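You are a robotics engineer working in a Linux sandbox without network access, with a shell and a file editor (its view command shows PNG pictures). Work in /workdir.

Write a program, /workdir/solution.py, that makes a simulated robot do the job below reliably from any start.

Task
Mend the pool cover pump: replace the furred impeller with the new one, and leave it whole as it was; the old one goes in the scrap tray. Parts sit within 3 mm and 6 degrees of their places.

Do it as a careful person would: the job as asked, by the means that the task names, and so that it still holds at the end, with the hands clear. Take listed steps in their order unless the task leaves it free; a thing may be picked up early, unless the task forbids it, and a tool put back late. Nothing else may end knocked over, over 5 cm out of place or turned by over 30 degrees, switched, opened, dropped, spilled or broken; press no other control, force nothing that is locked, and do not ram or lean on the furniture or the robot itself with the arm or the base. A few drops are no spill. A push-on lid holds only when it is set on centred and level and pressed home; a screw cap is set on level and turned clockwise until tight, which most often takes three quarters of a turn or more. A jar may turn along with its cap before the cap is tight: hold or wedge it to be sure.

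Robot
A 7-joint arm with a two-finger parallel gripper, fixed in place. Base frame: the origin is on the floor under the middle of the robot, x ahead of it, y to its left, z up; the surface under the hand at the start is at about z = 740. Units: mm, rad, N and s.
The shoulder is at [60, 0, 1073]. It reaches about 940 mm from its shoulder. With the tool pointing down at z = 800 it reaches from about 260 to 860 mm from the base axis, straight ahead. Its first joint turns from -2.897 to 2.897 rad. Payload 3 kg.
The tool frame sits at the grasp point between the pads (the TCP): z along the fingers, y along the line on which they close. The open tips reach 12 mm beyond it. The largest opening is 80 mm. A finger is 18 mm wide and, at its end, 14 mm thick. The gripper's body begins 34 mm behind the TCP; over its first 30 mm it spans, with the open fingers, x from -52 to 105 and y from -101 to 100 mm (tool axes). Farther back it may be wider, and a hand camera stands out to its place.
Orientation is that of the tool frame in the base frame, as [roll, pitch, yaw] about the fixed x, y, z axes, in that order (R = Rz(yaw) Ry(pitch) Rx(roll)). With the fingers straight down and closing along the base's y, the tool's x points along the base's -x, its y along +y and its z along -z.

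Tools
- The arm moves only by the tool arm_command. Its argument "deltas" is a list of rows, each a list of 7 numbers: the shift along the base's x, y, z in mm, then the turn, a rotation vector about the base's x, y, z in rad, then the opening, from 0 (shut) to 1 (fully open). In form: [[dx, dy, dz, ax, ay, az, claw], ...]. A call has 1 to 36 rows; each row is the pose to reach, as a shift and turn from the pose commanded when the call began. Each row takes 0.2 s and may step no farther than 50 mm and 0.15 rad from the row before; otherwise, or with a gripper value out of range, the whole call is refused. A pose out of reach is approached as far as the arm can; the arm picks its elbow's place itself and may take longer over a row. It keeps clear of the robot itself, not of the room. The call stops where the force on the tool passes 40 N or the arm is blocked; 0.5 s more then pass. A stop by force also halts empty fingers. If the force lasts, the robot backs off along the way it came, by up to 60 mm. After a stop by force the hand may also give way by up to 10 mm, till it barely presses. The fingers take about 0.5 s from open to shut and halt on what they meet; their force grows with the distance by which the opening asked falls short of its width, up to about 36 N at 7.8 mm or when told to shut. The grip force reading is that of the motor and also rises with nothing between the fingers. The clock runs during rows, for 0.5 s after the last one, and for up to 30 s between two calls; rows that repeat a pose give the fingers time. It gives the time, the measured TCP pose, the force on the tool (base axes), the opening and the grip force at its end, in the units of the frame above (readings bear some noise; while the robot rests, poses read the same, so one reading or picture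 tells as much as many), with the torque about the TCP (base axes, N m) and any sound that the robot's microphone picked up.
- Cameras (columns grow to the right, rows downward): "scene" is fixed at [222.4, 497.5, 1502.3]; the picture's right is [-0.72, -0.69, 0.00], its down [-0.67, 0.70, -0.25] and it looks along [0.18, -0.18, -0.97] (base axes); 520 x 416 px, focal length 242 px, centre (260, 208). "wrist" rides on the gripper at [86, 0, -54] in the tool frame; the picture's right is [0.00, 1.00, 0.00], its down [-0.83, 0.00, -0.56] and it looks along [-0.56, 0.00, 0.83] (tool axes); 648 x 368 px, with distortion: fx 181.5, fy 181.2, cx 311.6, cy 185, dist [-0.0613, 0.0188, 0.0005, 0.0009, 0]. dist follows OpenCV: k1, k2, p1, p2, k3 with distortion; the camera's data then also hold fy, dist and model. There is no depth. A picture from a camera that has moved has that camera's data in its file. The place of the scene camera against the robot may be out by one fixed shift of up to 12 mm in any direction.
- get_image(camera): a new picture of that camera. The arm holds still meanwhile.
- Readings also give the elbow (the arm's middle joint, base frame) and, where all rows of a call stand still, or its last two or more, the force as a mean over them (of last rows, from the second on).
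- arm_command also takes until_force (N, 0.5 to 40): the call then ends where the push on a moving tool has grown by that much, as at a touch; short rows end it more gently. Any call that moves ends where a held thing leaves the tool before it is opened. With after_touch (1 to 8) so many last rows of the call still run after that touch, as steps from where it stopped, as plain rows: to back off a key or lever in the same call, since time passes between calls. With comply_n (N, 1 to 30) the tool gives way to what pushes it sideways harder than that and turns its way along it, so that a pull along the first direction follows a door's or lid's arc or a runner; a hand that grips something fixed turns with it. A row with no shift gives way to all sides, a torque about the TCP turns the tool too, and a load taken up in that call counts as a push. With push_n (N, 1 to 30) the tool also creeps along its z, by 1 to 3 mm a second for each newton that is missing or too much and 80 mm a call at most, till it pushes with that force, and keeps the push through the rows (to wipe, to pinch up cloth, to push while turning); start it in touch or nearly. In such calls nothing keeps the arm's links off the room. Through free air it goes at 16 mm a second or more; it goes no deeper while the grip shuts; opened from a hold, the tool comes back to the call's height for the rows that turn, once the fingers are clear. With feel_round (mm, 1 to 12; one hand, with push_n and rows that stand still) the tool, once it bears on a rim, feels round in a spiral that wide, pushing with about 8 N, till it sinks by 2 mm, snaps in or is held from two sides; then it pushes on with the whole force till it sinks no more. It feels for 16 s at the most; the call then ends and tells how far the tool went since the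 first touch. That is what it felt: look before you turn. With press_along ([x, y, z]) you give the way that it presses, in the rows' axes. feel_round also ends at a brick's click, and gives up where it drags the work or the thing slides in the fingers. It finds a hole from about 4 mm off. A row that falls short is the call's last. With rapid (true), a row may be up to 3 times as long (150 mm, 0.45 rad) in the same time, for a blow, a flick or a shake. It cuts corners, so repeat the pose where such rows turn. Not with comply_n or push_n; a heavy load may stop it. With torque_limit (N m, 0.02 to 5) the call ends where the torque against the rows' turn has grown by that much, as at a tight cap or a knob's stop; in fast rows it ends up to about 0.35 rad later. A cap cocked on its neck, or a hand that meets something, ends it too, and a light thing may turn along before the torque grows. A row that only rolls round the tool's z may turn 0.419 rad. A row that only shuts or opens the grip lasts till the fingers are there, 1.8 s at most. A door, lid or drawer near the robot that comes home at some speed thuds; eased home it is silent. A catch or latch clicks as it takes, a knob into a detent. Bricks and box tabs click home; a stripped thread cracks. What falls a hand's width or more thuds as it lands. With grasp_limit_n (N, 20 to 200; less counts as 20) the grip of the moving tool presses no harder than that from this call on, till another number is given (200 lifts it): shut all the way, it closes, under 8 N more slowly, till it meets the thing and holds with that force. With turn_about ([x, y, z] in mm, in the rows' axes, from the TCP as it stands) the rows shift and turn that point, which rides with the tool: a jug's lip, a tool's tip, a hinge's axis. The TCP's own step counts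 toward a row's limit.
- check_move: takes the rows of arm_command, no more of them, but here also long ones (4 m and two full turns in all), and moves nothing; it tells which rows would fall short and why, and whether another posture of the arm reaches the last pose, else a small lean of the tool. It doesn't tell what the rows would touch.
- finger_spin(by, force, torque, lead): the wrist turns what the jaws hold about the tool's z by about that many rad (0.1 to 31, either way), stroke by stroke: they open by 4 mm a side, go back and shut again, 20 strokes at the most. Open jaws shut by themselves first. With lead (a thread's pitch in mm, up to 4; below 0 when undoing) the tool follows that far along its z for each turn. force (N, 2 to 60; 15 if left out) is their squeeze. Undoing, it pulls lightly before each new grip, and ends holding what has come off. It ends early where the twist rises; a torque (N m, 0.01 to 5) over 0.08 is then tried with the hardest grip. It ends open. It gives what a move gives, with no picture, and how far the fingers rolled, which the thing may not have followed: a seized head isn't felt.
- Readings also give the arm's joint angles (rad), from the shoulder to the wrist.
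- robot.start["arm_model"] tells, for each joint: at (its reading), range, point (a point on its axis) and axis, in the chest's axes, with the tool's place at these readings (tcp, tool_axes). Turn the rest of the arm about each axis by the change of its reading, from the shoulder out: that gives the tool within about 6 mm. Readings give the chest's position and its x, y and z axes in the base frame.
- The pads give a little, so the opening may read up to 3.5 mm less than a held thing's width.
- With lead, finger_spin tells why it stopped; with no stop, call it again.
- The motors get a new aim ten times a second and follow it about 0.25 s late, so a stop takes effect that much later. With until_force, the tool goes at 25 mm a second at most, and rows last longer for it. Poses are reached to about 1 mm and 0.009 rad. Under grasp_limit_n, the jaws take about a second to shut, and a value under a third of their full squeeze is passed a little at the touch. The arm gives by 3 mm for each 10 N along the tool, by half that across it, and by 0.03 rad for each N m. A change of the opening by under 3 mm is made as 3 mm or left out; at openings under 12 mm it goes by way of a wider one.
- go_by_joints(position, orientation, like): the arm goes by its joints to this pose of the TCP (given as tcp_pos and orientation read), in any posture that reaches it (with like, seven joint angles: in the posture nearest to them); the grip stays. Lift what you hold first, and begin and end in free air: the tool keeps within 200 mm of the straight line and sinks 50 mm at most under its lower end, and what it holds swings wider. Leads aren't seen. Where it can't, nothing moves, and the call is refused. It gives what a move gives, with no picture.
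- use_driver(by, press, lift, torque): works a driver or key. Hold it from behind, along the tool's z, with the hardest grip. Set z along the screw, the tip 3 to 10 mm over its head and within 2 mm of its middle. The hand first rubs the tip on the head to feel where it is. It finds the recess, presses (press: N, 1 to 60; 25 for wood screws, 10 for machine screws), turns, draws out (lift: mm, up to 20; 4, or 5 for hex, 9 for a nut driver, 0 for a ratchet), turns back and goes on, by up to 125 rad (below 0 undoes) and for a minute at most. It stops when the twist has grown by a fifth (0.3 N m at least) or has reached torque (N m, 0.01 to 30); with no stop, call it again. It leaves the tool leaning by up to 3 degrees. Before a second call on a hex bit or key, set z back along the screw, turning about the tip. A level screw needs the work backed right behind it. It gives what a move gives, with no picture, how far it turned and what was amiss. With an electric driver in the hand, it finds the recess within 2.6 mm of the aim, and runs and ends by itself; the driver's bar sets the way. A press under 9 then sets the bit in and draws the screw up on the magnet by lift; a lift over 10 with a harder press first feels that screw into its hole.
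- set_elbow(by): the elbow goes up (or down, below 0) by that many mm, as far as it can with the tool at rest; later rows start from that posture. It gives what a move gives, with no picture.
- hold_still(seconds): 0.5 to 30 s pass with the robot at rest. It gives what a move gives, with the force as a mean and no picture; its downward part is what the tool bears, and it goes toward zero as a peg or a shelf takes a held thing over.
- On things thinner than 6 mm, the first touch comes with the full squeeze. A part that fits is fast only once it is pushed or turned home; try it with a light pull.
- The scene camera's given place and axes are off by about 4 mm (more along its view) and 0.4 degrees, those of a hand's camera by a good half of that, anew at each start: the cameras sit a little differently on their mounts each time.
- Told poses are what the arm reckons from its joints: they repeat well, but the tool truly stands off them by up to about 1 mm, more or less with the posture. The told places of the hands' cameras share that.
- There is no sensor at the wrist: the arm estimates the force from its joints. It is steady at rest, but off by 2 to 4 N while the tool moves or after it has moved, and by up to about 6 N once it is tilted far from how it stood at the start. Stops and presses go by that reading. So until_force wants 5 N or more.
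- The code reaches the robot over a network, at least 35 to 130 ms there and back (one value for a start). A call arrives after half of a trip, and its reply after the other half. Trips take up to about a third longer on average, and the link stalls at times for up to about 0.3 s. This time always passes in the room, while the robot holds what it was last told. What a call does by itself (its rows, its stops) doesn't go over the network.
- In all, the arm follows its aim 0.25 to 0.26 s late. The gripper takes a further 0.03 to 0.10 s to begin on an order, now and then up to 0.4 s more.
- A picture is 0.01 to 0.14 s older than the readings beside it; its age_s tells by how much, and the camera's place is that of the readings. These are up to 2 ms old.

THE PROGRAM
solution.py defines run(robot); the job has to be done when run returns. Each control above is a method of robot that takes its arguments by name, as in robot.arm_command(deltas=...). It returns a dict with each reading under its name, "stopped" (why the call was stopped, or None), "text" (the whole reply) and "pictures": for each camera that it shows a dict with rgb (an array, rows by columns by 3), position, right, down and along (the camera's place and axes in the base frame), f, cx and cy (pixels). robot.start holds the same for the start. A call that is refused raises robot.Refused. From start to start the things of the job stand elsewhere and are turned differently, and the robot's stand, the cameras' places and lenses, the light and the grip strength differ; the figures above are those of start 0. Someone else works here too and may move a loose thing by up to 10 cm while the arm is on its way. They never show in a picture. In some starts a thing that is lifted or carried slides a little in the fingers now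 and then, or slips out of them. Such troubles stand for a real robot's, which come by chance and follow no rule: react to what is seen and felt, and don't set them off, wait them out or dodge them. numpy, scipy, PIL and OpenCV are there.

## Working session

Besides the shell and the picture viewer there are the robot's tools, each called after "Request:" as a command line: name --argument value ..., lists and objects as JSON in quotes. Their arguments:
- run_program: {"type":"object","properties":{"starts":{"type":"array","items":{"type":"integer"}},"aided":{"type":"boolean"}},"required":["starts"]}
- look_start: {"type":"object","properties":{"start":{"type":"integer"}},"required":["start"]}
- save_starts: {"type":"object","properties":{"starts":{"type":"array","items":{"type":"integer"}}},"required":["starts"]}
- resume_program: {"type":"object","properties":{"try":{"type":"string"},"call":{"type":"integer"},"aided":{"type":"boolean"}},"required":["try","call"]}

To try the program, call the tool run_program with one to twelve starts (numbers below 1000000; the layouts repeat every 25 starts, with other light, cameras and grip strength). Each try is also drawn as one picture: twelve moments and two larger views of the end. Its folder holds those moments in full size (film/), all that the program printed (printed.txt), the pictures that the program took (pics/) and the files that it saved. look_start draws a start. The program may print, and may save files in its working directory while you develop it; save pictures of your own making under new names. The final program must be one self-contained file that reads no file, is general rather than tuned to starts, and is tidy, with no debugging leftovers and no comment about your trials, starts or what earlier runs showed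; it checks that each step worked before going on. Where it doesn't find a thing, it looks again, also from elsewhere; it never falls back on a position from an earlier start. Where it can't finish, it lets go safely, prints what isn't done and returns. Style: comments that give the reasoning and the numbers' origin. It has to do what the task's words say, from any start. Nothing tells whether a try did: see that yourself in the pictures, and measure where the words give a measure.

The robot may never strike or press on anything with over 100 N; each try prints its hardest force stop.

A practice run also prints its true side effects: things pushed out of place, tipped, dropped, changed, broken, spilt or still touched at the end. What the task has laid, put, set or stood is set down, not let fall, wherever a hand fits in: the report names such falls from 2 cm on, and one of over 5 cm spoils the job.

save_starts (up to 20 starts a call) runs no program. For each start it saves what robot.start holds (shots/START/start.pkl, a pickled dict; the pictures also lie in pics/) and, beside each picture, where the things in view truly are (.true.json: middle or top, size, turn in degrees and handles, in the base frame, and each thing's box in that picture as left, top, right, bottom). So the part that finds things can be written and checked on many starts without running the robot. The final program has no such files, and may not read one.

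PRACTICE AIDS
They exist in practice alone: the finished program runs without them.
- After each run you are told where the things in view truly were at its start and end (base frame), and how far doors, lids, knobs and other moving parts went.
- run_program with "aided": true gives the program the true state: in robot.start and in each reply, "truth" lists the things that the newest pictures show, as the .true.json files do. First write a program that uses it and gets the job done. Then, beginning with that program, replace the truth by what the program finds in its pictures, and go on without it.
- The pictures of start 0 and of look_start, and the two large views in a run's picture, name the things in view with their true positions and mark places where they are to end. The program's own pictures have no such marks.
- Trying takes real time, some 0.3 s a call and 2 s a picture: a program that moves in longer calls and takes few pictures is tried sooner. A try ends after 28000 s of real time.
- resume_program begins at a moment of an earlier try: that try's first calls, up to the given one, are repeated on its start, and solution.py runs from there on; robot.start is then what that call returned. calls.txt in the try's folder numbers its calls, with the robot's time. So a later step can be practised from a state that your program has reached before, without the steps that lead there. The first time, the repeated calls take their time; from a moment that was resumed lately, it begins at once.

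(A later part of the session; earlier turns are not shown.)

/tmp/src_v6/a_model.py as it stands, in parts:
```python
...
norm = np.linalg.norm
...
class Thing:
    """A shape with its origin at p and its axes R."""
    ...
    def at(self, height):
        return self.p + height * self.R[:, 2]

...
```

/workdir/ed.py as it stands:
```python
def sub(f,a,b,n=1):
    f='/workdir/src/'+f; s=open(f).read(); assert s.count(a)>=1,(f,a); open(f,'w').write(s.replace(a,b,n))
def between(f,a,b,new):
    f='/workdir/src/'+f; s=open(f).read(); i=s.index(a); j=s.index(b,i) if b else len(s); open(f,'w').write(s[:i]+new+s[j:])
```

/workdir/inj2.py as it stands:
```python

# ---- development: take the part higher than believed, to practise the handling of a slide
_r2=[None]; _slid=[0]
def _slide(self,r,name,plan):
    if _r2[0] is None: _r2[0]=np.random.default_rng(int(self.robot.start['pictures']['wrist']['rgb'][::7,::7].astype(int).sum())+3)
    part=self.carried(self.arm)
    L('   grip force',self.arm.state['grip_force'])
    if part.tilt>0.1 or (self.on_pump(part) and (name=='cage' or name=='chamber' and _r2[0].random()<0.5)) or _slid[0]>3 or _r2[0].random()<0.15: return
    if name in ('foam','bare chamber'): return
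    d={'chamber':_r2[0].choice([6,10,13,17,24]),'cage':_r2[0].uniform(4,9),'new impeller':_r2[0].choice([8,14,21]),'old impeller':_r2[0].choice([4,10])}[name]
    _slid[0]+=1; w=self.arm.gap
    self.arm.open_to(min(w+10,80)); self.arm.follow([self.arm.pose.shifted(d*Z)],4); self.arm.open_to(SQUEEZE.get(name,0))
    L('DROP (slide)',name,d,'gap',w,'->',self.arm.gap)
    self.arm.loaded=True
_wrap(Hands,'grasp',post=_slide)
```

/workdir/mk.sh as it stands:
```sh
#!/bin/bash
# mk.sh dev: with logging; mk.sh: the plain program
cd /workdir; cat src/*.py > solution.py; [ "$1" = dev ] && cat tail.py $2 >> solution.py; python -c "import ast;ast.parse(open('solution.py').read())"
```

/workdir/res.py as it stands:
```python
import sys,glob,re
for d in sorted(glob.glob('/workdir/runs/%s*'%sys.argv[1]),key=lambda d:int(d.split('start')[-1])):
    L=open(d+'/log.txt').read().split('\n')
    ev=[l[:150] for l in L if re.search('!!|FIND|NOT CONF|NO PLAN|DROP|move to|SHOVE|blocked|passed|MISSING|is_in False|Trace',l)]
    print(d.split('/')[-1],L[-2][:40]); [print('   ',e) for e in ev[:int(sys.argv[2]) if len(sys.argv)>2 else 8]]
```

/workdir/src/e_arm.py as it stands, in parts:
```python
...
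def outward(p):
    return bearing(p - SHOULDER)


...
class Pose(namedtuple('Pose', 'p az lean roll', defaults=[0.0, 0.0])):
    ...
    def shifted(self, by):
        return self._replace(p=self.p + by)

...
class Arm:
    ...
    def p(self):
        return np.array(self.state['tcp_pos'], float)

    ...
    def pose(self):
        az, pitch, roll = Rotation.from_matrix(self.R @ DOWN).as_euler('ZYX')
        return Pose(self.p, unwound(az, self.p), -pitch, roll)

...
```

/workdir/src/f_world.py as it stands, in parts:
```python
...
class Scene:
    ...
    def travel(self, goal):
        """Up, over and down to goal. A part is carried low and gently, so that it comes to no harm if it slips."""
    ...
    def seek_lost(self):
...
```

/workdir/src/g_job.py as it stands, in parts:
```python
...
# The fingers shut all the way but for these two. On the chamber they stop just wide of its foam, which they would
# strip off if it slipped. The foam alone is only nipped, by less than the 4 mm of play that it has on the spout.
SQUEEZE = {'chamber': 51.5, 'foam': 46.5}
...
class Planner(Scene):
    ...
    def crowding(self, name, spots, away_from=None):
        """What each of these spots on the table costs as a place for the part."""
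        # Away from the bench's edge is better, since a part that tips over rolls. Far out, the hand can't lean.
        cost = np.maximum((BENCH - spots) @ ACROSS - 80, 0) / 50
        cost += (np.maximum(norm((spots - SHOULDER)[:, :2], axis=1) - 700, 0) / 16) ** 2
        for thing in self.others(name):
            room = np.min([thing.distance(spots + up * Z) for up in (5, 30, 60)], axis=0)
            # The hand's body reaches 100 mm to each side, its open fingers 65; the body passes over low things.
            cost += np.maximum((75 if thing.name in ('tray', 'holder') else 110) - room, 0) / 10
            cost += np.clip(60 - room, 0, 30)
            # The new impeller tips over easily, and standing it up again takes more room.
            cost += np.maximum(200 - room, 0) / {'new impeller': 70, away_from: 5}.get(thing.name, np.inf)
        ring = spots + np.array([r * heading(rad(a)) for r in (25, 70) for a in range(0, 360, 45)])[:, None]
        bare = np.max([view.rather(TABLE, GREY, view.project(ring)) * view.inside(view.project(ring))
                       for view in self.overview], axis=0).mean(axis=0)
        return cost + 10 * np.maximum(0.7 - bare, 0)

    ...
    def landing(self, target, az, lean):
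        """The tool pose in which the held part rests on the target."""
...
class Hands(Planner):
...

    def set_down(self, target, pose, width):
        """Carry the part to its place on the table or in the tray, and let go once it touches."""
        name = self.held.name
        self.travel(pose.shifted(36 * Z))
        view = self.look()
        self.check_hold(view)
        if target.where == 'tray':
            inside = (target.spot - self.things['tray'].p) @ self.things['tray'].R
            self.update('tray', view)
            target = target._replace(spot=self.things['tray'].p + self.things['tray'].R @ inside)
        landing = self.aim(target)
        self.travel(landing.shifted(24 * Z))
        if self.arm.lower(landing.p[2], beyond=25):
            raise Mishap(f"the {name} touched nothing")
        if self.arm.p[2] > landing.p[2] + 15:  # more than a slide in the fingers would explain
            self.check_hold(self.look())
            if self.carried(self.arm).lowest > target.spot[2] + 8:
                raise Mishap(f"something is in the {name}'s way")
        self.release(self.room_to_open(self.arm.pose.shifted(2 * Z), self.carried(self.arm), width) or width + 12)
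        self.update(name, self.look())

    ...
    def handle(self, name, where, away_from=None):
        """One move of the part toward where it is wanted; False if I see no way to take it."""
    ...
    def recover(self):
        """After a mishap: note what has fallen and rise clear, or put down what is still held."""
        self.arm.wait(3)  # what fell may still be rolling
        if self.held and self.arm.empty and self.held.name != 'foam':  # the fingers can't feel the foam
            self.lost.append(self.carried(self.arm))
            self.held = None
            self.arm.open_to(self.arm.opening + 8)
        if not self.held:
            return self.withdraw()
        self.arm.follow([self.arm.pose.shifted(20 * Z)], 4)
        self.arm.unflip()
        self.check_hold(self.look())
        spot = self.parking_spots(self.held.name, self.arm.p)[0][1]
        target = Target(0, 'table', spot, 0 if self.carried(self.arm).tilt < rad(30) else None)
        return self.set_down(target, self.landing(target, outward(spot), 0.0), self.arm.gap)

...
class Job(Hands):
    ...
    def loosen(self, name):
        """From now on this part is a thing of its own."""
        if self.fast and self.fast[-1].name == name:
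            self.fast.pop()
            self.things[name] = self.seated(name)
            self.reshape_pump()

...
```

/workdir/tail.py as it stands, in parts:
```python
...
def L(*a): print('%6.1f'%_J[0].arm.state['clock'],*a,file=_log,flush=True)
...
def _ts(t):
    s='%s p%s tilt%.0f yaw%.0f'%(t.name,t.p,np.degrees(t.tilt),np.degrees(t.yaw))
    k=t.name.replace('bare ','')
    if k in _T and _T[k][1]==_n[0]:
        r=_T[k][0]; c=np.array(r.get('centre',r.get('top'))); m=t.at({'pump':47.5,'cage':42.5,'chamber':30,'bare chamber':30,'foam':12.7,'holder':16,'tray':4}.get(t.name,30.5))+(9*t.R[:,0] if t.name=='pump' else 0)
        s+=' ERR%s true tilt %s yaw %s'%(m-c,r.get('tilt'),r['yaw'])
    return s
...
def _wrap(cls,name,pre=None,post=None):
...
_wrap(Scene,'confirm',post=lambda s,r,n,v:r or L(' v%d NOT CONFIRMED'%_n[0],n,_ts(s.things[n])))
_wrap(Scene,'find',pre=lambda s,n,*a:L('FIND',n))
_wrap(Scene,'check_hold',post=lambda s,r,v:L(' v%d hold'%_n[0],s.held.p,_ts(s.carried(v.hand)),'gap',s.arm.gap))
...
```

Request:
run_program --starts '[0,2,7,13]' --aided true

```text
start 0: the program ran to its end; ended at 248 s after 140 calls; force stops 7, the hardest at 51 N; side effects: none; picture: runs/036_start0/film.png
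truly, at the start (base frame, mm): pool cover pump middle [449.0, 645.0, 787.0], turned 11.0 degrees; new impeller middle [276.0, 437.0, 770.0], turned -153.0 degrees; filter foam middle [440.0, 644.0, 874.0], turned 11.0 degrees; pump chamber middle [440.0, 644.0, 858.0], turned 11.0 degrees; strainer cage middle [440.0, 644.0, 871.0], turned 11.0 degrees; scrap top [240.0, 750.0, 744.0], turned -45.0 degrees; impeller holder middle [537.0, 439.0, 756.0], turned -45.0 degrees
truly, at the end (base frame, mm): pool cover pump middle [450.0, 645.0, 787.0], turned 11.0 degrees; new impeller middle [276.0, 437.0, 770.0], turned -153.0 degrees; filter foam middle [542.0, 311.0, 785.0], turned -20.0 degrees; pump chamber middle [543.0, 312.0, 770.0], turned -20.0 degrees; strainer cage middle [268.0, 587.0, 782.0], turned 21.0 degrees; furred impeller middle [442.0, 643.0, 825.0], turned 11.0 degrees; scrap top [240.0, 750.0, 744.0], turned -45.0 degrees; impeller holder middle [537.0, 439.0, 756.0], turned -45.0 degrees
the arm didn't get there (out of reach); trying again
the arm didn't get there (out of reach); trying again
the arm didn't get there (out of reach); trying again
the arm didn't get there (stopped in row 3: the force on the tool passed its limit at 43 N (the readings are from after the stop); the commanded pose is now the measured one); trying again
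the arm didn't get there (stopped in row 3: the force on the tool passed its limit at 40 N (the readings are from after the stop); the commanded pose is now the measured one); trying again
the arm didn't get there (stopped in row 3: the force on the tool passed its limit at 51 N (the readings are from after the stop); the commanded pose is now the measured one); trying again
the arm didn't get there (stopped in row 3: the force on the tool passed its limit at 46 N (the readings are from after the stop); the commanded pose is now the measured one); trying again
the arm didn't get there (out of reach); trying again
the arm didn't get there (stopped in row 3: the force on the tool passed its limit at 46 N (the readings are from after the stop); the commanded pose is now the measured one); trying again
the arm didn't get there (stopped in row 3: the force on the tool passed its limit at 40 N (the readings are from after the stop); the commanded pose is now the measured one); trying again
Stopped: the arm didn't get there (out of reach). Not done: take off the chamber; put the old impeller in the tray; fit the new impeller; refit the chamber; refit its foam if that came off; refit the cage; see that the old impeller is still in the tray.

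start 2: the program ran to its end; ended at 519 s after 263 calls; force stops 0; side effects: none; picture: runs/036_start2/film.png
truly, at the start (base frame, mm): pool cover pump middle [528.0, 648.0, 787.0], turned -44.0 degrees; new impeller middle [357.0, 622.0, 770.0], turned -63.0 degrees; filter foam middle [522.0, 655.0, 874.0], turned -44.0 degrees; pump chamber middle [522.0, 655.0, 858.0], turned -44.0 degrees; strainer cage middle [522.0, 655.0, 871.0], turned -44.0 degrees; scrap top [240.0, 750.0, 744.0], turned -45.0 degrees; impeller holder middle [537.0, 438.0, 756.0], turned -45.0 degrees
truly, at the end (base frame, mm): pool cover pump middle [528.0, 648.0, 787.0], turned -44.0 degrees; filter foam middle [522.0, 655.0, 874.0], turned -43.0 degrees; pump chamber middle [522.0, 654.0, 858.0], turned -77.0 degrees; strainer cage middle [522.0, 654.0, 871.0], turned -44.0 degrees; furred impeller middle [241.0, 749.0, 775.0], turned -13.0 degrees; scrap top [240.0, 750.0, 744.0], turned -45.0 degrees; impeller holder middle [537.0, 438.0, 756.0], turned -45.0 degrees
the chamber has come apart; trying again
The pump is mended.

start 7: the program ran to its end; ended at 260 s after 144 calls; force stops 7, the hardest at 67 N; side effects: none; picture: runs/036_start7/film.png
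truly, at the start (base frame, mm): pool cover pump middle [620.0, 564.0, 787.0], turned -22.0 degrees; new impeller middle [552.0, 287.0, 770.0], turned -34.0 degrees; filter foam middle [611.0, 567.0, 874.0], turned -22.0 degrees; pump chamber middle [611.0, 567.0, 858.0], turned -22.0 degrees; strainer cage middle [611.0, 567.0, 871.0], turned -22.0 degrees; scrap top [311.0, 679.0, 744.0], turned -45.0 degrees
truly, at the end (base frame, mm): pool cover pump middle [620.0, 564.0, 787.0], turned -22.0 degrees; new impeller middle [552.0, 287.0, 770.0], turned -34.0 degrees; filter foam middle [333.0, 458.0, 785.0], turned -1.0 degrees; pump chamber middle [333.0, 458.0, 770.0], turned -5.0 degrees; strainer cage middle [428.0, 574.0, 782.0], turned -8.0 degrees; furred impeller middle [611.0, 568.0, 825.0], turned -22.0 degrees; scrap top [311.0, 679.0, 744.0], turned -45.0 degrees
something is in the foam's way; trying again
the part has slipped out; trying again
the arm didn't get there (stopped in row 3: the force on the tool passed its limit at 67 N (the readings are from after the stop); the commanded pose is now the measured one); trying again
the arm didn't get there (stopped in row 3: the force on the tool passed its limit at 64 N (the readings are from after the stop); the commanded pose is now the measured one); trying again
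the arm didn't get there (stopped in row 3: the force on the tool passed its limit at 45 N (the readings are from after the stop); the commanded pose is now the measured one); trying again
the arm didn't get there (out of reach); trying again
the arm didn't get there (stopped in row 3: the force on the tool passed its limit at 59 N (the readings are from after the stop); the commanded pose is now the measured one); trying again
the arm didn't get there (out of reach); trying again
the arm didn't get there (stopped in row 3: the force on the tool passed its limit at 47 N (the readings are from after the stop); the commanded pose is now the measured one); trying again
the arm didn't get there (stopped in row 3: the force on the tool passed its limit at 62 N (the readings are from after the stop); the commanded pose is now the measured one); trying again
Stopped: the arm didn't get there (out of reach). Not done: take off the chamber; put the old impeller in the tray; fit the new impeller; refit the chamber; refit its foam if that came off; refit the cage; see that the old impeller is still in the tray.

start 13: the program ran to its end; ended at 275 s after 162 calls; force stops 2, the hardest at 46 N; side effects: none; picture: runs/036_start13/film.png
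truly, at the start (base frame, mm): pool cover pump middle [644.0, 503.0, 787.0], turned -114.0 degrees; new impeller middle [614.0, 253.0, 780.0], turned 138.0 degrees; filter foam middle [648.0, 511.0, 874.0], turned -114.0 degrees; strainer cage middle [648.0, 511.0, 871.0], turned -114.0 degrees; scrap top [452.0, 537.0, 744.0], turned -45.0 degrees
truly, at the end (base frame, mm): pool cover pump middle [644.0, 503.0, 787.0], turned -114.0 degrees; new impeller middle [614.0, 253.0, 780.0], turned 138.0 degrees; filter foam middle [672.0, 36.0, 785.0], turned -144.0 degrees; pump chamber middle [673.0, 36.0, 770.0], turned -142.0 degrees; strainer cage middle [514.0, 386.0, 782.0], turned -114.0 degrees; furred impeller middle [648.0, 511.0, 825.0], turned -114.0 degrees; scrap top [452.0, 537.0, 744.0], turned -45.0 degrees
the part has slipped out; trying again
something is in the foam's way; trying again
something is in the foam's way; trying again
something is in the foam's way; trying again
something is in the foam's way; trying again
something is in the foam's way; trying again
something is in the foam's way; trying again
something is in the foam's way; trying again
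something is in the foam's way; trying again
the arm didn't get there (stopped in row 3: the force on the tool passed its limit at 40 N (the readings are from after the stop); the commanded pose is now the measured one); trying again
Stopped: the arm didn't get there (out of reach). Not done: take off the chamber; put the old impeller in the tray; fit the new impeller; refit the chamber; refit its foam if that came off; refit the cage; see that the old impeller is still in the tray.
```

```bash
cd /workdir; cat > /tmp/e4.py <<'EOF'
from ed import *
f='g_job.py'
sub(f,'''# strip off if it slipped. The foam alone is only nipped, by less than the 4 mm of play that it has on the spout.''','''# strip off if it slipped. The foam alone is only nipped, so that it stays round and still goes over the spout.''')
sub(f,'''    def set_down(self, target, pose, width):
        """Carry the part to its place on the table or in the tray, and let go once it touches."""''','''    def set_down(self, target, pose, width, leeway=15):
        """Carry the part to its place on the table or in the tray, and let go once it touches.

        It may touch early by leeway: as much as a slide in the fingers would explain.
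        """''')
sub(f,'''        self.travel(landing.shifted(24 * Z))
''','''        self.travel(landing.shifted(36 * Z))
''')
sub(f,'''        if self.arm.p[2] > landing.p[2] + 15:  # more than a slide in the fingers would explain
''','''        if self.arm.p[2] > landing.p[2] + leeway:
''')
sub(f,'''        return self.set_down(target, self.landing(target, outward(spot), 0.0), self.arm.gap)''','''        # If it touches early here too, it hangs lower than I can see.
        return self.set_down(target, self.landing(target, outward(spot), 0.0), self.arm.gap, leeway=np.inf)''')
sub(f,'''        ring = spots + np.array(''','''        for pose in self.unlucky:
            cost += 8 * (norm((spots - pose.p)[:, :2], axis=1) < 60)
        ring = spots + np.array(''')
EOF
python /tmp/e4.py
cat > inj3.py <<'EOF'

# ---- development: part the foam from the chamber behind the program's back
_done=[0]
def _split(self,name):
    if name!='chamber' or _done[0]: return
    _done[0]=1; self.loosen('chamber')
    c=self.things.pop('chamber'); self.things['bare chamber']=Thing('bare chamber',c.p,c.R); self.things['foam']=Thing('foam',c.at(32),c.R)
    self.handle('foam','table'); self.handle('bare chamber','table')
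    L('DROP (split)',_ts(self.things['foam']))
    c=self.things.pop('bare chamber'); del self.things['foam']; self.lost.append(Thing('chamber',c.p,c.R)); self.seek_lost()
_wrap(Job,'take_off',pre=_split)
EOF
./mk.sh dev inj3.py; grep -h "picked\|chamber p" runs/036_start2/log.txt | cut -c1-150 | head -30
```

```text
  85.4  picked cage [15.  -0.7 81.9] gap 20.8
 107.1  v12 keep chamber p[522.7 654.2 828.3] tilt2 yaw-44 ERR[ 1.7 -0.   0.3] true tilt 0 yaw -44.0
 113.1  v13 keep chamber p[523.2 654.5 828.2] tilt2 yaw-44 ERR[ 1.6 -0.6  0.2] true tilt 0 yaw -44.0
 115.6  picked chamber [ 2.8 -1.4 30. ] gap 57.2
 123.8  v14 hold [ 3.9 -3.3 30.2] chamber p[282.4 467.9 776.1] tilt0 yaw-34 ERR[ 2.3 -1.8  0.1] true tilt 0 yaw -34.0 gap 57.0
 131.4  v15 keep chamber p[282.7 469.  739.7] tilt2 yaw-34 ERR[ 2.2 -0.2 -0.3] true tilt 0 yaw -34.0
 142.1  picked foam [ 2.9 -0.  16.8] gap 46.2
 172.1  picked old impeller [10.1 -0.3 54.6] gap 40.4
 201.3  picked new impeller [ 8.5  0.  44.3] gap 41.0
 219.6 HANDLE #117 chamber pump 
 229.9  v29 NOT CONFIRMED chamber chamber p[283.1 469.4 740. ] tilt0 yaw-34 ERR[-0.9  0.4 -0. ] true tilt 0 yaw -33.0
 345.8  v44 keep bare chamber p[284.9 468.8 740.8] tilt0 yaw0 ERR[ 0.8 -0.3  0.8] true tilt 0 yaw -33.0
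 369.2 HANDLE #168 bare chamber pump 
 375.5  v48 keep bare chamber p[285.1 468.7 740.7] tilt1 yaw0 ERR[ 1.2 -0.6  0.6] true tilt 0 yaw -33.0
 382.4  v49 keep bare chamber p[284.9 469.  741.3] tilt0 yaw0 ERR[ 1.  -0.   1.3] true tilt 0 yaw -33.0
 385.1  picked bare chamber [ 5.3 -0.  29.7] gap 57.2
 394.1  v50 hold [ 5.1 -1.5 28.1] bare chamber p[524.3 652.1 903.6] tilt0 yaw-44 ERR[ 1.3 -1.   1.6] true tilt 0 yaw -77.0 gap 57.2
 395.8  v51 hold [ 6.  -2.2 27.4] bare chamber p[522.8 652.6 874. ] tilt0 yaw-44 ERR[ 0.9 -2.5  2. ] true tilt 0 yaw -77.0 gap 57.2
 405.6  v52 hold [ 5.3 -1.5 28.4] bare chamber p[522.9 654.3 831.2] tilt0 yaw-44 ERR[ 0.8 -1.6  1.2] true tilt 4 yaw -77.0 gap 57.2
 415.0  v53 keep bare chamber p[522.9 653.7 829.4] tilt1 yaw-44 ERR[ 0.7 -0.7  1.4] true tilt 0 yaw -77.0
 430.6  picked foam [ 2.7 -0.3 16.4] gap 45.2
 468.9  picked cage [15.   0.5 81.3] gap 21.2
```

Request:
run_program --starts '[0,7,13,16]' --aided true

```text
start 0: the program ran to its end; ended at 505 s after 254 calls; force stops 0; side effects: none; picture: runs/037_start0/film.png
truly, at the start (base frame, mm): pool cover pump middle [449.0, 645.0, 787.0], turned 11.0 degrees; new impeller middle [276.0, 437.0, 770.0], turned -153.0 degrees; filter foam middle [440.0, 644.0, 874.0], turned 11.0 degrees; pump chamber middle [440.0, 644.0, 858.0], turned 11.0 degrees; strainer cage middle [440.0, 644.0, 871.0], turned 11.0 degrees; scrap top [240.0, 750.0, 744.0], turned -45.0 degrees; impeller holder middle [537.0, 439.0, 756.0], turned -45.0 degrees
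truly, at the end (base frame, mm): pool cover pump middle [450.0, 645.0, 787.0], turned 11.0 degrees; filter foam middle [441.0, 643.0, 874.0], turned 1.0 degrees; pump chamber middle [441.0, 643.0, 858.0], turned 1.0 degrees; strainer cage middle [441.0, 643.0, 871.0], turned 33.0 degrees; furred impeller middle [242.0, 749.0, 775.0], turned 46.0 degrees; scrap top [240.0, 750.0, 744.0], turned -45.0 degrees; impeller holder middle [537.0, 439.0, 756.0], turned -45.0 degrees
The pump is mended.

start 7: the program ran to its end; ended at 513 s after 249 calls; force stops 0; side effects: none; picture: runs/037_start7/film.png
truly, at the start (base frame, mm): pool cover pump middle [620.0, 564.0, 787.0], turned -22.0 degrees; new impeller middle [552.0, 287.0, 770.0], turned -34.0 degrees; filter foam middle [611.0, 567.0, 874.0], turned -22.0 degrees; pump chamber middle [611.0, 567.0, 858.0], turned -22.0 degrees; strainer cage middle [611.0, 567.0, 871.0], turned -22.0 degrees; scrap top [311.0, 679.0, 744.0], turned -45.0 degrees
truly, at the end (base frame, mm): pool cover pump middle [617.0, 563.0, 787.0], turned -22.0 degrees; filter foam middle [609.0, 567.0, 873.0], turned 2.0 degrees; pump chamber middle [608.0, 566.0, 858.0], turned -32.0 degrees; strainer cage middle [609.0, 566.0, 871.0], turned -21.0 degrees; furred impeller middle [312.0, 677.0, 775.0], turned -19.0 degrees; scrap top [311.0, 679.0, 744.0], turned -45.0 degrees
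The pump is mended.

start 13: the program ran to its end; ended at 564 s after 267 calls; force stops 0; side effects: none; picture: runs/037_start13/film.png
truly, at the start (base frame, mm): pool cover pump middle [644.0, 503.0, 787.0], turned -114.0 degrees; new impeller middle [614.0, 253.0, 780.0], turned 138.0 degrees; filter foam middle [648.0, 511.0, 874.0], turned -114.0 degrees; strainer cage middle [648.0, 511.0, 871.0], turned -114.0 degrees; scrap top [452.0, 537.0, 744.0], turned -45.0 degrees
truly, at the end (base frame, mm): pool cover pump middle [644.0, 503.0, 787.0], turned -114.0 degrees; filter foam middle [649.0, 511.0, 874.0], turned 99.0 degrees; strainer cage middle [648.0, 511.0, 871.0], turned -114.0 degrees; furred impeller middle [453.0, 537.0, 775.0], turned -96.0 degrees; scrap top [452.0, 537.0, 744.0], turned -45.0 degrees
The pump is mended.

start 16: the program ran to its end; ended at 640 s after 334 calls; force stops 0; side effects: none; picture: runs/037_start16/film.png
truly, at the start (base frame, mm): pool cover pump middle [325.0, 596.0, 787.0], turned -72.0 degrees; new impeller middle [370.0, 453.0, 770.0], turned 89.0 degrees; filter foam middle [322.0, 604.0, 874.0], turned -72.0 degrees; pump chamber middle [322.0, 604.0, 858.0], turned -72.0 degrees; strainer cage middle [322.0, 604.0, 871.0], turned -72.0 degrees; scrap top [205.0, 785.0, 744.0], turned -45.0 degrees
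truly, at the end (base frame, mm): pool cover pump middle [325.0, 596.0, 787.0], turned -72.0 degrees; filter foam middle [323.0, 605.0, 874.0], turned -84.0 degrees; pump chamber middle [322.0, 605.0, 858.0], turned -53.0 degrees; strainer cage middle [322.0, 605.0, 871.0], turned -73.0 degrees; furred impeller middle [205.0, 784.0, 775.0], turned -11.0 degrees; scrap top [205.0, 785.0, 744.0], turned -45.0 degrees
the part has slipped out; trying again
the part has slipped out; trying again
The pump is mended.
```

```bash
cd /workdir; grep -E "cage" runs/037_start0/log.txt | cut -c1-170; echo; grep -B3 -A6 '!!' runs/037_start16/log.txt | cut -c1-170
```

```text
  34.5 HANDLE #15 cage table 
  34.5  plan cage [441.7 643.7 910.6] az0 l10 w 21 43 -> table 0.0 [268.7 586.9 822.5] az0 l10
  75.1  v8 keep cage p[441.3 644.2 827.8] tilt0 yaw11 ERR[ 1.5  0.2 -0.7] true tilt 0 yaw 11.0
  75.1  plan cage [441.5 643.9 910.7] az0 l10 w 21 43 -> table 0.0 [268.7 586.9 822.5] az0 l10
  81.3  v9 keep cage p[441.7 643.9 828.2] tilt0 yaw11 ERR[ 1.6  0.  -0.3] true tilt 0 yaw 11.0
  83.0  picked cage [15.2  0.1 81.4] gap 21.0
  90.0  v10 hold [15.  -1.2 81.7] cage p[270.2 586.4 775.2] tilt0 yaw22 ERR[ 1.3  0.5 -0.3] true tilt 1 yaw 22.0 gap 21.0
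  98.1  v11 keep cage p[268.7 586.9 740.3] tilt0 yaw22 ERR[ 1.6 -0.   0.8] true tilt 0 yaw 22.0
 440.9 HANDLE #214 cage pump 
 440.9  plan cage [268.6 587.2 822.5] az-0 l10 w 21 43 -> pump 0 [441.9 643.8 911.5] az-0 l10
 445.2  v60 keep cage p[306.6 582.  739.6] tilt0 yaw22 ERR[1.5 0.8 0.1] true tilt 0 yaw 45.0
 445.2  plan cage [306.4 581.7 822.5] az-0 l10 w 21 43 -> pump 0 [441.9 643.8 911.5] az-4 l10
 449.4  v61 keep cage p[306.6 581.4 740.3] tilt0 yaw22 ERR[1.4 0.4 0.8] true tilt 0 yaw 45.0
 449.4  plan cage [306.4 581.7 822.5] az-0 l10 w 21 43 -> pump 0 [441.9 643.8 911.5] az-4 l10
 455.4  v62 keep cage p[306.4 581.8 739.9] tilt0 yaw22 ERR[1.3 0.8 0.4] true tilt 0 yaw 45.0
 457.1  picked cage [14.4  0.6 81.3] gap 21.0
 463.1  v63 hold [13.9 -0.8 80.8] cage p[443.  644.1 906. ] tilt0 yaw11 ERR[0.8 1.  0.5] true tilt 1 yaw 34.0 gap 21.0
 464.6  v64 hold [13.6 -1.  80.8] cage p[441.7 643.9 906.1] tilt0 yaw11 ERR[1.6 0.8 0.6] true tilt 1 yaw 34.0 gap 21.0
 482.2  v65 keep cage p[442.2 643.8 828.2] tilt0 yaw11 ERR[ 1.3  0.9 -0.3] true tilt 0 yaw 33.0

 110.9  picked foam [ 2.2  0.2 17.3] gap 49.9
 110.9    #45  ['heard: pop'] z 891.1 F [-0.3, 0.3, -2.5] gap 49.9
 112.8    #46 stopped in row 23: the held thing left the tool [] z 807.8 F [0.2, 0.9, -0.3] gap 46.4
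 118.1 !! #46 travel Mishap('the part has slipped out')
 123.2  v14 hold [ 2.2  0.2 17.3] foam p[433.6 396.3 810.4] tilt0 yaw-94 ERR[42.6 18.2 71.1] true tilt 180 yaw -10.0 gap 46.4
 127.8  v15 hold [ 2.2  0.2 17.3] foam p[543.1 311.1 777.9] tilt5 yaw-106 ERR[153.1 -66.3  38.6] true tilt 180 yaw -10.0 gap 46.4
 132.0    #54 stopped in row 7: TOUCH [] z 759.5 F [0.5, 1.1, -0.5] gap 46.4
 133.9    #55 stopped in row 3: TOUCH [] z 759.3 F [-0.6, 1.3, 0.9] gap 46.4
 137.7  v16 NOT CONFIRMED foam foam p[545.  310.8 741.9] tilt0 yaw-106 ERR[154.  -67.3   2.6] true tilt 180 yaw -10.0
 137.7 FIND <<run_path>.Thing object at 0x7f5f2bb97000>
--
 242.0  v31 keep old impeller p[321.1 602.8 793.4] tilt2 yaw-72 ERR[-0.6 -0.1 -1.1] true tilt 0 yaw -72.0
 243.7  picked old impeller [ 9.9 -0.1 54.4] gap 40.3
 245.6    #114 stopped in row 3: the held thing left the tool [] z 906.4 F [0.3, 0.9, -1.4] gap 0.0
 246.9 !! #114 travel Mishap('the part has slipped out')
 255.0 FIND <<run_path>.Thing object at 0x7f5f246baeb0>
 267.1  v34 keep old impeller p[322.1 607.4 795.5] tilt4 yaw-71 ERR[-1.1  0.1  0.9] true tilt 0 yaw -72.0
 267.1 HANDLE #125 old impeller tray 
 267.1  plan old impeller [321.9 604.3 849.7] az-48 l10 w 41 63 -> tray 0 [204.3 783.5 798.3] az-0 l10
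 273.3  v35 keep pump p[322.  603.3 739.7] tilt0 yaw-72 ERR[-0.1 -1.3  0.2] true tilt 0 yaw -72.0
 273.3  v35 keep old impeller p[320.8 604.2 793.2] tilt3 yaw-71 ERR[-0.8 -0.8 -1.4] true tilt 0 yaw -72.0
```

```bash
cd /workdir; sed -i "s/_wrap(Scene,'find',pre=lambda s,n,\*a:L('FIND',n))/_wrap(Scene,'find',pre=lambda s,n,*a:L('FIND',n.name))/" tail.py; ./mk.sh dev inj2.py
```

```text
(no output)
```

Request:
run_program --starts '[2,7,13,19,22,24,238]' --aided true

```text
start 2: the program ran to its end; ended at 470 s after 261 calls; force stops 0; side effects: none; picture: runs/038_start2/film.png
truly, at the start (base frame, mm): pool cover pump middle [528.0, 648.0, 787.0], turned -44.0 degrees; new impeller middle [357.0, 622.0, 770.0], turned -63.0 degrees; filter foam middle [522.0, 655.0, 874.0], turned -44.0 degrees; pump chamber middle [522.0, 655.0, 858.0], turned -44.0 degrees; strainer cage middle [522.0, 655.0, 871.0], turned -44.0 degrees; scrap top [240.0, 750.0, 744.0], turned -45.0 degrees; impeller holder middle [537.0, 438.0, 756.0], turned -45.0 degrees
truly, at the end (base frame, mm): pool cover pump middle [528.0, 648.0, 787.0], turned -44.0 degrees; filter foam middle [521.0, 654.0, 874.0], turned -69.0 degrees; pump chamber middle [522.0, 654.0, 858.0], turned -73.0 degrees; strainer cage middle [522.0, 654.0, 871.0], turned -43.0 degrees; furred impeller middle [241.0, 749.0, 775.0], turned -14.0 degrees; scrap top [240.0, 750.0, 744.0], turned -45.0 degrees; impeller holder middle [537.0, 438.0, 756.0], turned -45.0 degrees
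the part has slipped out; trying again
the part has slipped out; trying again
the part has slipped out; trying again
The pump is mended.

start 7: the program ran to its end; ended at 417 s after 236 calls; force stops 0; side effects: none; picture: runs/038_start7/film.png
truly, at the start (base frame, mm): pool cover pump middle [620.0, 564.0, 787.0], turned -22.0 degrees; new impeller middle [552.0, 287.0, 770.0], turned -34.0 degrees; filter foam middle [611.0, 567.0, 874.0], turned -22.0 degrees; pump chamber middle [611.0, 567.0, 858.0], turned -22.0 degrees; strainer cage middle [611.0, 567.0, 871.0], turned -22.0 degrees; scrap top [311.0, 679.0, 744.0], turned -45.0 degrees
truly, at the end (base frame, mm): pool cover pump middle [620.0, 564.0, 787.0], turned -22.0 degrees; filter foam middle [611.0, 567.0, 874.0], turned -25.0 degrees; pump chamber middle [611.0, 567.0, 858.0], turned -21.0 degrees; strainer cage middle [611.0, 567.0, 871.0], turned -19.0 degrees; furred impeller middle [312.0, 678.0, 775.0], turned -21.0 degrees; scrap top [311.0, 679.0, 744.0], turned -45.0 degrees
the part has slipped out; trying again
The pump is mended.

start 13: the program ran to its end; ended at 357 s after 196 calls; force stops 0; side effects: none; picture: runs/038_start13/film.png
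truly, at the start (base frame, mm): pool cover pump middle [644.0, 503.0, 787.0], turned -114.0 degrees; new impeller middle [614.0, 253.0, 780.0], turned 138.0 degrees; filter foam middle [648.0, 511.0, 874.0], turned -114.0 degrees; strainer cage middle [648.0, 511.0, 871.0], turned -114.0 degrees; scrap top [452.0, 537.0, 744.0], turned -45.0 degrees
truly, at the end (base frame, mm): pool cover pump middle [644.0, 503.0, 787.0], turned -114.0 degrees; filter foam middle [647.0, 511.0, 874.0], turned -113.0 degrees; strainer cage middle [648.0, 511.0, 871.0], turned -113.0 degrees; furred impeller middle [454.0, 538.0, 775.0], turned -158.0 degrees; scrap top [452.0, 537.0, 744.0], turned -45.0 degrees
the part has slipped out; trying again
The pump is mended.

start 19: the program ran to its end; ended at 379 s after 213 calls; force stops 0; side effects: none; picture: runs/038_start19/film.png
truly, at the start (base frame, mm): pool cover pump middle [457.0, 583.0, 787.0], turned -46.0 degrees; new impeller middle [617.0, 548.0, 770.0], turned -76.0 degrees; filter foam middle [451.0, 589.0, 874.0], turned -46.0 degrees; strainer cage middle [451.0, 590.0, 871.0], turned -46.0 degrees; scrap top [276.0, 714.0, 744.0], turned -45.0 degrees
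truly, at the end (base frame, mm): pool cover pump middle [454.0, 581.0, 787.0], turned -44.0 degrees; strainer cage middle [447.0, 587.0, 871.0], turned -44.0 degrees; furred impeller middle [278.0, 713.0, 775.0], turned -16.0 degrees; scrap top [276.0, 714.0, 744.0], turned -45.0 degrees
the part has slipped out; trying again
the part has slipped out; trying again
The pump is mended.

start 22: the program ran to its end; ended at 472 s after 214 calls; force stops 0; side effects: cp cage on the floor; picture: runs/038_start22/film.png
truly, at the start (base frame, mm): pool cover pump middle [384.0, 592.0, 787.0], turned -100.0 degrees; new impeller middle [655.0, 463.0, 770.0], turned -57.0 degrees; filter foam middle [386.0, 601.0, 874.0], turned -100.0 degrees; pump chamber middle [386.0, 601.0, 858.0], turned -100.0 degrees; strainer cage middle [386.0, 601.0, 871.0], turned -100.0 degrees; scrap top [240.0, 750.0, 744.0], turned -45.0 degrees; impeller holder middle [537.0, 439.0, 756.0], turned -45.0 degrees
truly, at the end (base frame, mm): pool cover pump middle [384.0, 592.0, 787.0], turned -100.0 degrees; filter foam middle [386.0, 601.0, 874.0], turned 168.0 degrees; pump chamber middle [386.0, 601.0, 858.0], turned 177.0 degrees; furred impeller middle [241.0, 750.0, 775.0], turned -73.0 degrees; scrap top [240.0, 750.0, 744.0], turned -45.0 degrees; impeller holder middle [538.0, 439.0, 756.0], turned -45.0 degrees
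the part has slipped out; trying again
the part has slipped out; trying again
Stopped: I can't find the cage. Not done: refit the cage; see that the old impeller is still in the tray.

start 24: the program ran to its end; ended at 417 s after 239 calls; force stops 0; side effects: none; picture: runs/038_start24/film.png
truly, at the start (base frame, mm): pool cover pump middle [351.0, 617.0, 787.0], turned -22.0 degrees; new impeller middle [287.0, 486.0, 770.0], turned 88.0 degrees; filter foam middle [343.0, 620.0, 874.0], turned -22.0 degrees; strainer cage middle [343.0, 621.0, 871.0], turned -22.0 degrees; scrap top [205.0, 785.0, 744.0], turned -45.0 degrees
truly, at the end (base frame, mm): pool cover pump middle [350.0, 616.0, 787.0], turned -23.0 degrees; strainer cage middle [342.0, 620.0, 871.0], turned -26.0 degrees; furred impeller middle [217.0, 795.0, 775.0], turned -10.0 degrees; scrap top [205.0, 785.0, 744.0], turned -45.0 degrees
the part has slipped out; trying again
the part has slipped out; trying again
The pump is mended.

start 238: the program ran to its end; ended at 355 s after 196 calls; force stops 0; side effects: none; picture: runs/038_start238/film.png
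truly, at the start (base frame, mm): pool cover pump middle [644.0, 503.0, 787.0], turned -114.0 degrees; new impeller middle [614.0, 253.0, 780.0], turned 138.0 degrees; filter foam middle [648.0, 511.0, 874.0], turned -114.0 degrees; strainer cage middle [648.0, 511.0, 871.0], turned -114.0 degrees; scrap top [452.0, 537.0, 744.0], turned -45.0 degrees; impeller holder middle [610.0, 282.0, 756.0], turned -41.0 degrees; scrap tray middle [452.0, 537.0, 752.0], turned -45.0 degrees
truly, at the end (base frame, mm): pool cover pump middle [644.0, 503.0, 787.0], turned -114.0 degrees; filter foam middle [648.0, 510.0, 874.0], turned -110.0 degrees; strainer cage middle [648.0, 511.0, 871.0], turned -113.0 degrees; furred impeller middle [452.0, 537.0, 775.0], turned -156.0 degrees; scrap top [452.0, 537.0, 744.0], turned -45.0 degrees; impeller holder middle [610.0, 282.0, 756.0], turned -41.0 degrees
the part has slipped out; trying again
The pump is mended.
```

```bash
cd /workdir; python res.py 038 14; grep -h -A1 "picked" runs/038*/log.txt | grep -v "^--" | paste - - | awk '{print $3,$4,$(NF-4),$NF}' | sort | uniq | head -40
```

```text
038_start2  469.5 END cpu 102 pics 56
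     149.4 DROP (slide) old impeller 4 gap 40.2 -> 40.0
     259.1 DROP (slide) chamber 24 gap 56.8 -> 51.8
     261.0 !! #134 lift Mishap('the part has slipped out')
     269.1 FIND chamber
     300.2 DROP (slide) chamber 24 gap 57.6 -> 51.6
     302.2 !! #159 lift Mishap('the part has slipped out')
     310.0 FIND chamber
     339.5 DROP (slide) chamber 17 gap 56.4 -> 51.6
     341.4 !! #184 lift Mishap('the part has slipped out')
     349.4 FIND chamber
038_start7  417.1 END cpu 81 pics 51
     148.5 DROP (slide) old impeller 4 gap 40.3 -> 40.3
     226.4 DROP (slide) chamber 6 gap 57.0 -> 57.0
     259.7 DROP (slide) chamber 24 gap 56.6 -> 51.7
     261.7 !! #135 lift Mishap('the part has slipped out')
     270.0 FIND chamber
     303.1 DROP (slide) chamber 10 gap 56.6 -> 56.6
038_start13  357.0 END cpu 69 pics 41
     119.9 DROP (slide) chamber 10 gap 56.8 -> 56.4
     157.3 DROP (slide) old impeller 4 gap 40.2 -> 39.8
     160.5 !! #73 travel Mishap('the part has slipped out')
     168.7 FIND old impeller
     197.7 DROP (slide) old impeller 4 gap 40.2 -> 39.8
     232.8 DROP (slide) new impeller 14 gap 40.8 -> 40.2
038_start19  378.9 END cpu 85 pics 46
     117.3 DROP (slide) chamber 17 gap 57.4 -> 51.4
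     119.3 !! #48 lift Mishap('the part has slipped out')
     127.0 FIND chamber
     161.4 DROP (slide) chamber 13 gap 57.0 -> 56.6
     163.2 !! #72 lift Mishap('the part has slipped out')
     171.0 FIND chamber
     231.8 DROP (slide) old impeller 10 gap 40.3 -> 11.0
     265.5 DROP (slide) new impeller 8 gap 41.0 -> 40.3
038_start22  471.6 END cpu 116 pics 50
     121.1 DROP (slide) chamber 10 gap 57.5 -> 57.3
     154.4 DROP (slide) old impeller 10 gap 40.3 -> 11.1
     193.1 DROP (slide) new impeller 8 gap 40.9 -> 40.3
     233.5 DROP (slide) chamber 24 gap 57.3 -> 51.4
     235.5 !! #118 lift Mishap('the part has slipped out')
     243.6 FIND chamber
     314.6 !! #167 travel Mishap('the part has slipped out')
     323.2 FIND cage
     450.5 !! #209 attempt Stuck("I can't find the cage")
038_start24  417.2 END cpu 84 pics 51
     117.9 DROP (slide) chamber 13 gap 56.1 -> 55.4
     119.8 !! #48 lift Mishap('the part has slipped out')
     128.0 FIND chamber
     221.8 DROP (slide) new impeller 8 gap 41.0 -> 40.5
     264.5 DROP (slide) chamber 24 gap 57.7 -> 51.7
     266.4 !! #139 lift Mishap('the part has slipped out')
     274.4 FIND chamber
     345.1 DROP (slide) cage 5.460140653050362 gap 20.7 -> 20.4
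038_start238  354.8 END cpu 69 pics 41
     117.7 DROP (slide) chamber 13 gap 56.9 -> 56.6
     153.9 DROP (slide) old impeller 10 gap 40.2 -> 11.3
     157.1 !! #72 travel Mishap('the part has slipped out')
     165.3 FIND old impeller
     194.5 DROP (slide) old impeller 10 gap 40.2 -> 10.9
     232.9 DROP (slide) new impeller 21 gap 41.0 -> 11.3
cage [13.9 20.7 32.4
cage [14. 20.7 35.1
cage [14. 20.8 31.1
cage [14.1 20.9 27.1
cage [14.3 20.4 32.3
cage [14.3 20.6 37.4
cage [14.3 20.7 34.9
cage [14.4 20.8 31.3
cage [14.5 21.0 35.6
cage [14.5 21.1 32.2
cage [14.6 20.6 36.7
cage [14.6 21.0 35.8
cage [14.7 20.9 36.4
cage [14.7 21.0 34.6
cage [14.8 20.9 26.8
chamber [ 56.2 24.0
chamber [ 56.6 21.2
chamber [ 56.6 26.4
chamber [ 56.6 27.1
chamber [ 56.8 30.3
chamber [ 56.8 32.8
chamber [ 56.9 20.8
chamber [ 57.0 25.3
chamber [ 57.0 26.5
chamber [ 57.0 26.8
chamber [ 57.0 30.6
chamber [ 57.1 21.0
chamber [ 57.2 28.4
chamber [ 57.3 22.2
chamber [ 57.3 25.3
chamber [ 57.4 28.8
chamber [ 57.6 30.2
chamber [ 57.6 30.3
chamber [ 57.7 26.0
chamber [-0. 57.5 28.1
chamber [-0.4 57.3 24.2
chamber [-0.5 56.8 36.3
chamber [-0.8 56.1 19.0
chamber [14.6 56.4 30.4
new impeller 40.4 30.6
```

```bash
cd /workdir; grep -h '!!' runs/0{2,3}[0-3]*/log.txt 2>/dev/null | grep -E "empty|slipped|left the" | awk '{print $4}' | sort | uniq -c; for d in runs/032*; do grep -B4 '!!' $d/log.txt | grep -E "picked|left the|!!" | cut -c1-120; done | head -30; echo; grep -B8 -A3 '!! #167' runs/038_start22/log.txt | cut -c1-190; grep -h "pop" runs/03[78]*/log.txt | cut -c1-100 | head -5
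```

```text
     44 travel
  87.9  picked cage [14.5  0.9 80.9] gap 20.8
  89.9    #28 stopped in row 24: the held thing left the tool [] z 858.2 F [1.5, 1.9, 0.0] gap 0.0
  95.5 !! #28 travel Mishap('the fingers are empty')
 280.8  picked cage [14.3 -0.6 81.2] gap 20.6
 282.9    #140 stopped in row 8: the held thing left the tool [] z 840.9 F [1.3, 0.0, 0.4] gap 0.0
 285.1 !! #140 travel Mishap('the fingers are empty')
 246.4  picked cage [14.9  1.1 80.8] gap 20.7
 248.4    #133 stopped in row 8: the held thing left the tool [] z 866.6 F [-0.7, -0.6, -1.4] gap 0.0
 250.4 !! #133 travel Mishap('the fingers are empty')
 180.9  picked new impeller [28.1  0.7 35.5] gap 40.0
 182.9    #84 stopped in row 22: the held thing left the tool [] z 801.1 F [-0.4, 0.5, 0.4] gap 0.0
 187.9 !! #84 travel Mishap('the fingers are empty')
 181.4  picked new impeller [ 8.  -0.2 44.5] gap 40.9
 183.4    #84 stopped in row 9: the held thing left the tool [] z 803.4 F [-1.7, 3.1, 1.6] gap 0.0
 186.0 !! #84 travel Mishap('the fingers are empty')
 236.5  picked new impeller [  0.9 -29.1   7.9] gap 61.4
 238.5    #105 stopped in row 13: the held thing left the tool [] z 793.7 F [0.2, 0.0, 0.5] gap 0.0
 241.9 !! #105 travel Mishap('the fingers are empty')
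 372.3  picked chamber [ 0.5  0.1 28. ] gap 57.3
 374.3    #171 stopped in row 8: the held thing left the tool [] z 859.5 F [-1.7, 1.5, 0.5] gap 0.0
 376.8 !! #171 travel Mishap('the fingers are empty')

 296.4 HANDLE #156 cage pump 
 296.4  plan cage [417.6 417.4 822.5] az0 l10 w 21 43 -> pump 0 [384.9 599.4 910.8] az-0 l10
 302.1  v35 keep cage p[417.5 418.1 739.6] tilt0 yaw-112 ERR[-0.5 -1.2  0.1] true tilt 0 yaw -112.0
 302.1  plan cage [417.4 417.7 822.5] az0 l10 w 21 43 -> pump 0 [384.9 599.4 910.8] az-0 l10
 308.6  v36 keep cage p[417.2 418.2 739.5] tilt1 yaw-112 ERR[-0.5 -1.1  0. ] true tilt 0 yaw -112.0
 310.3  picked cage [14.7 -0.7 81.4] gap 21.0
 310.3    grip force 34.6
 312.3    #167 stopped in row 8: the held thing left the tool [] z 902.1 F [1.4, -1.5, -1.2] gap 0.0
 314.6 !! #167 travel Mishap('the part has slipped out')
 318.3    #169  ['heard: thud, thud'] z 901.8 F [1.1, -1.5, -1.2] gap 8.0
 323.2 FIND cage
 450.5 !! #209 attempt Stuck("I can't find the cage")
  81.3    #25  ['heard: pop'] z 911.0 F [-0.3, -1.7, 0.4] gap 21.0
 137.2    #61  ['heard: pop'] z 856.5 F [0.6, 0.2, -0.5] gap 57.4
  84.9    #25  ['heard: pop'] z 911.4 F [2.3, -1.0, 0.0] gap 20.6
 149.5    #66  ['heard: pop'] z 870.2 F [2.7, -0.7, -1.9] gap 57.2
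  81.8    #26  ['heard: pop'] z 924.8 F [0.0, 0.1, -1.6] gap 20.9
```

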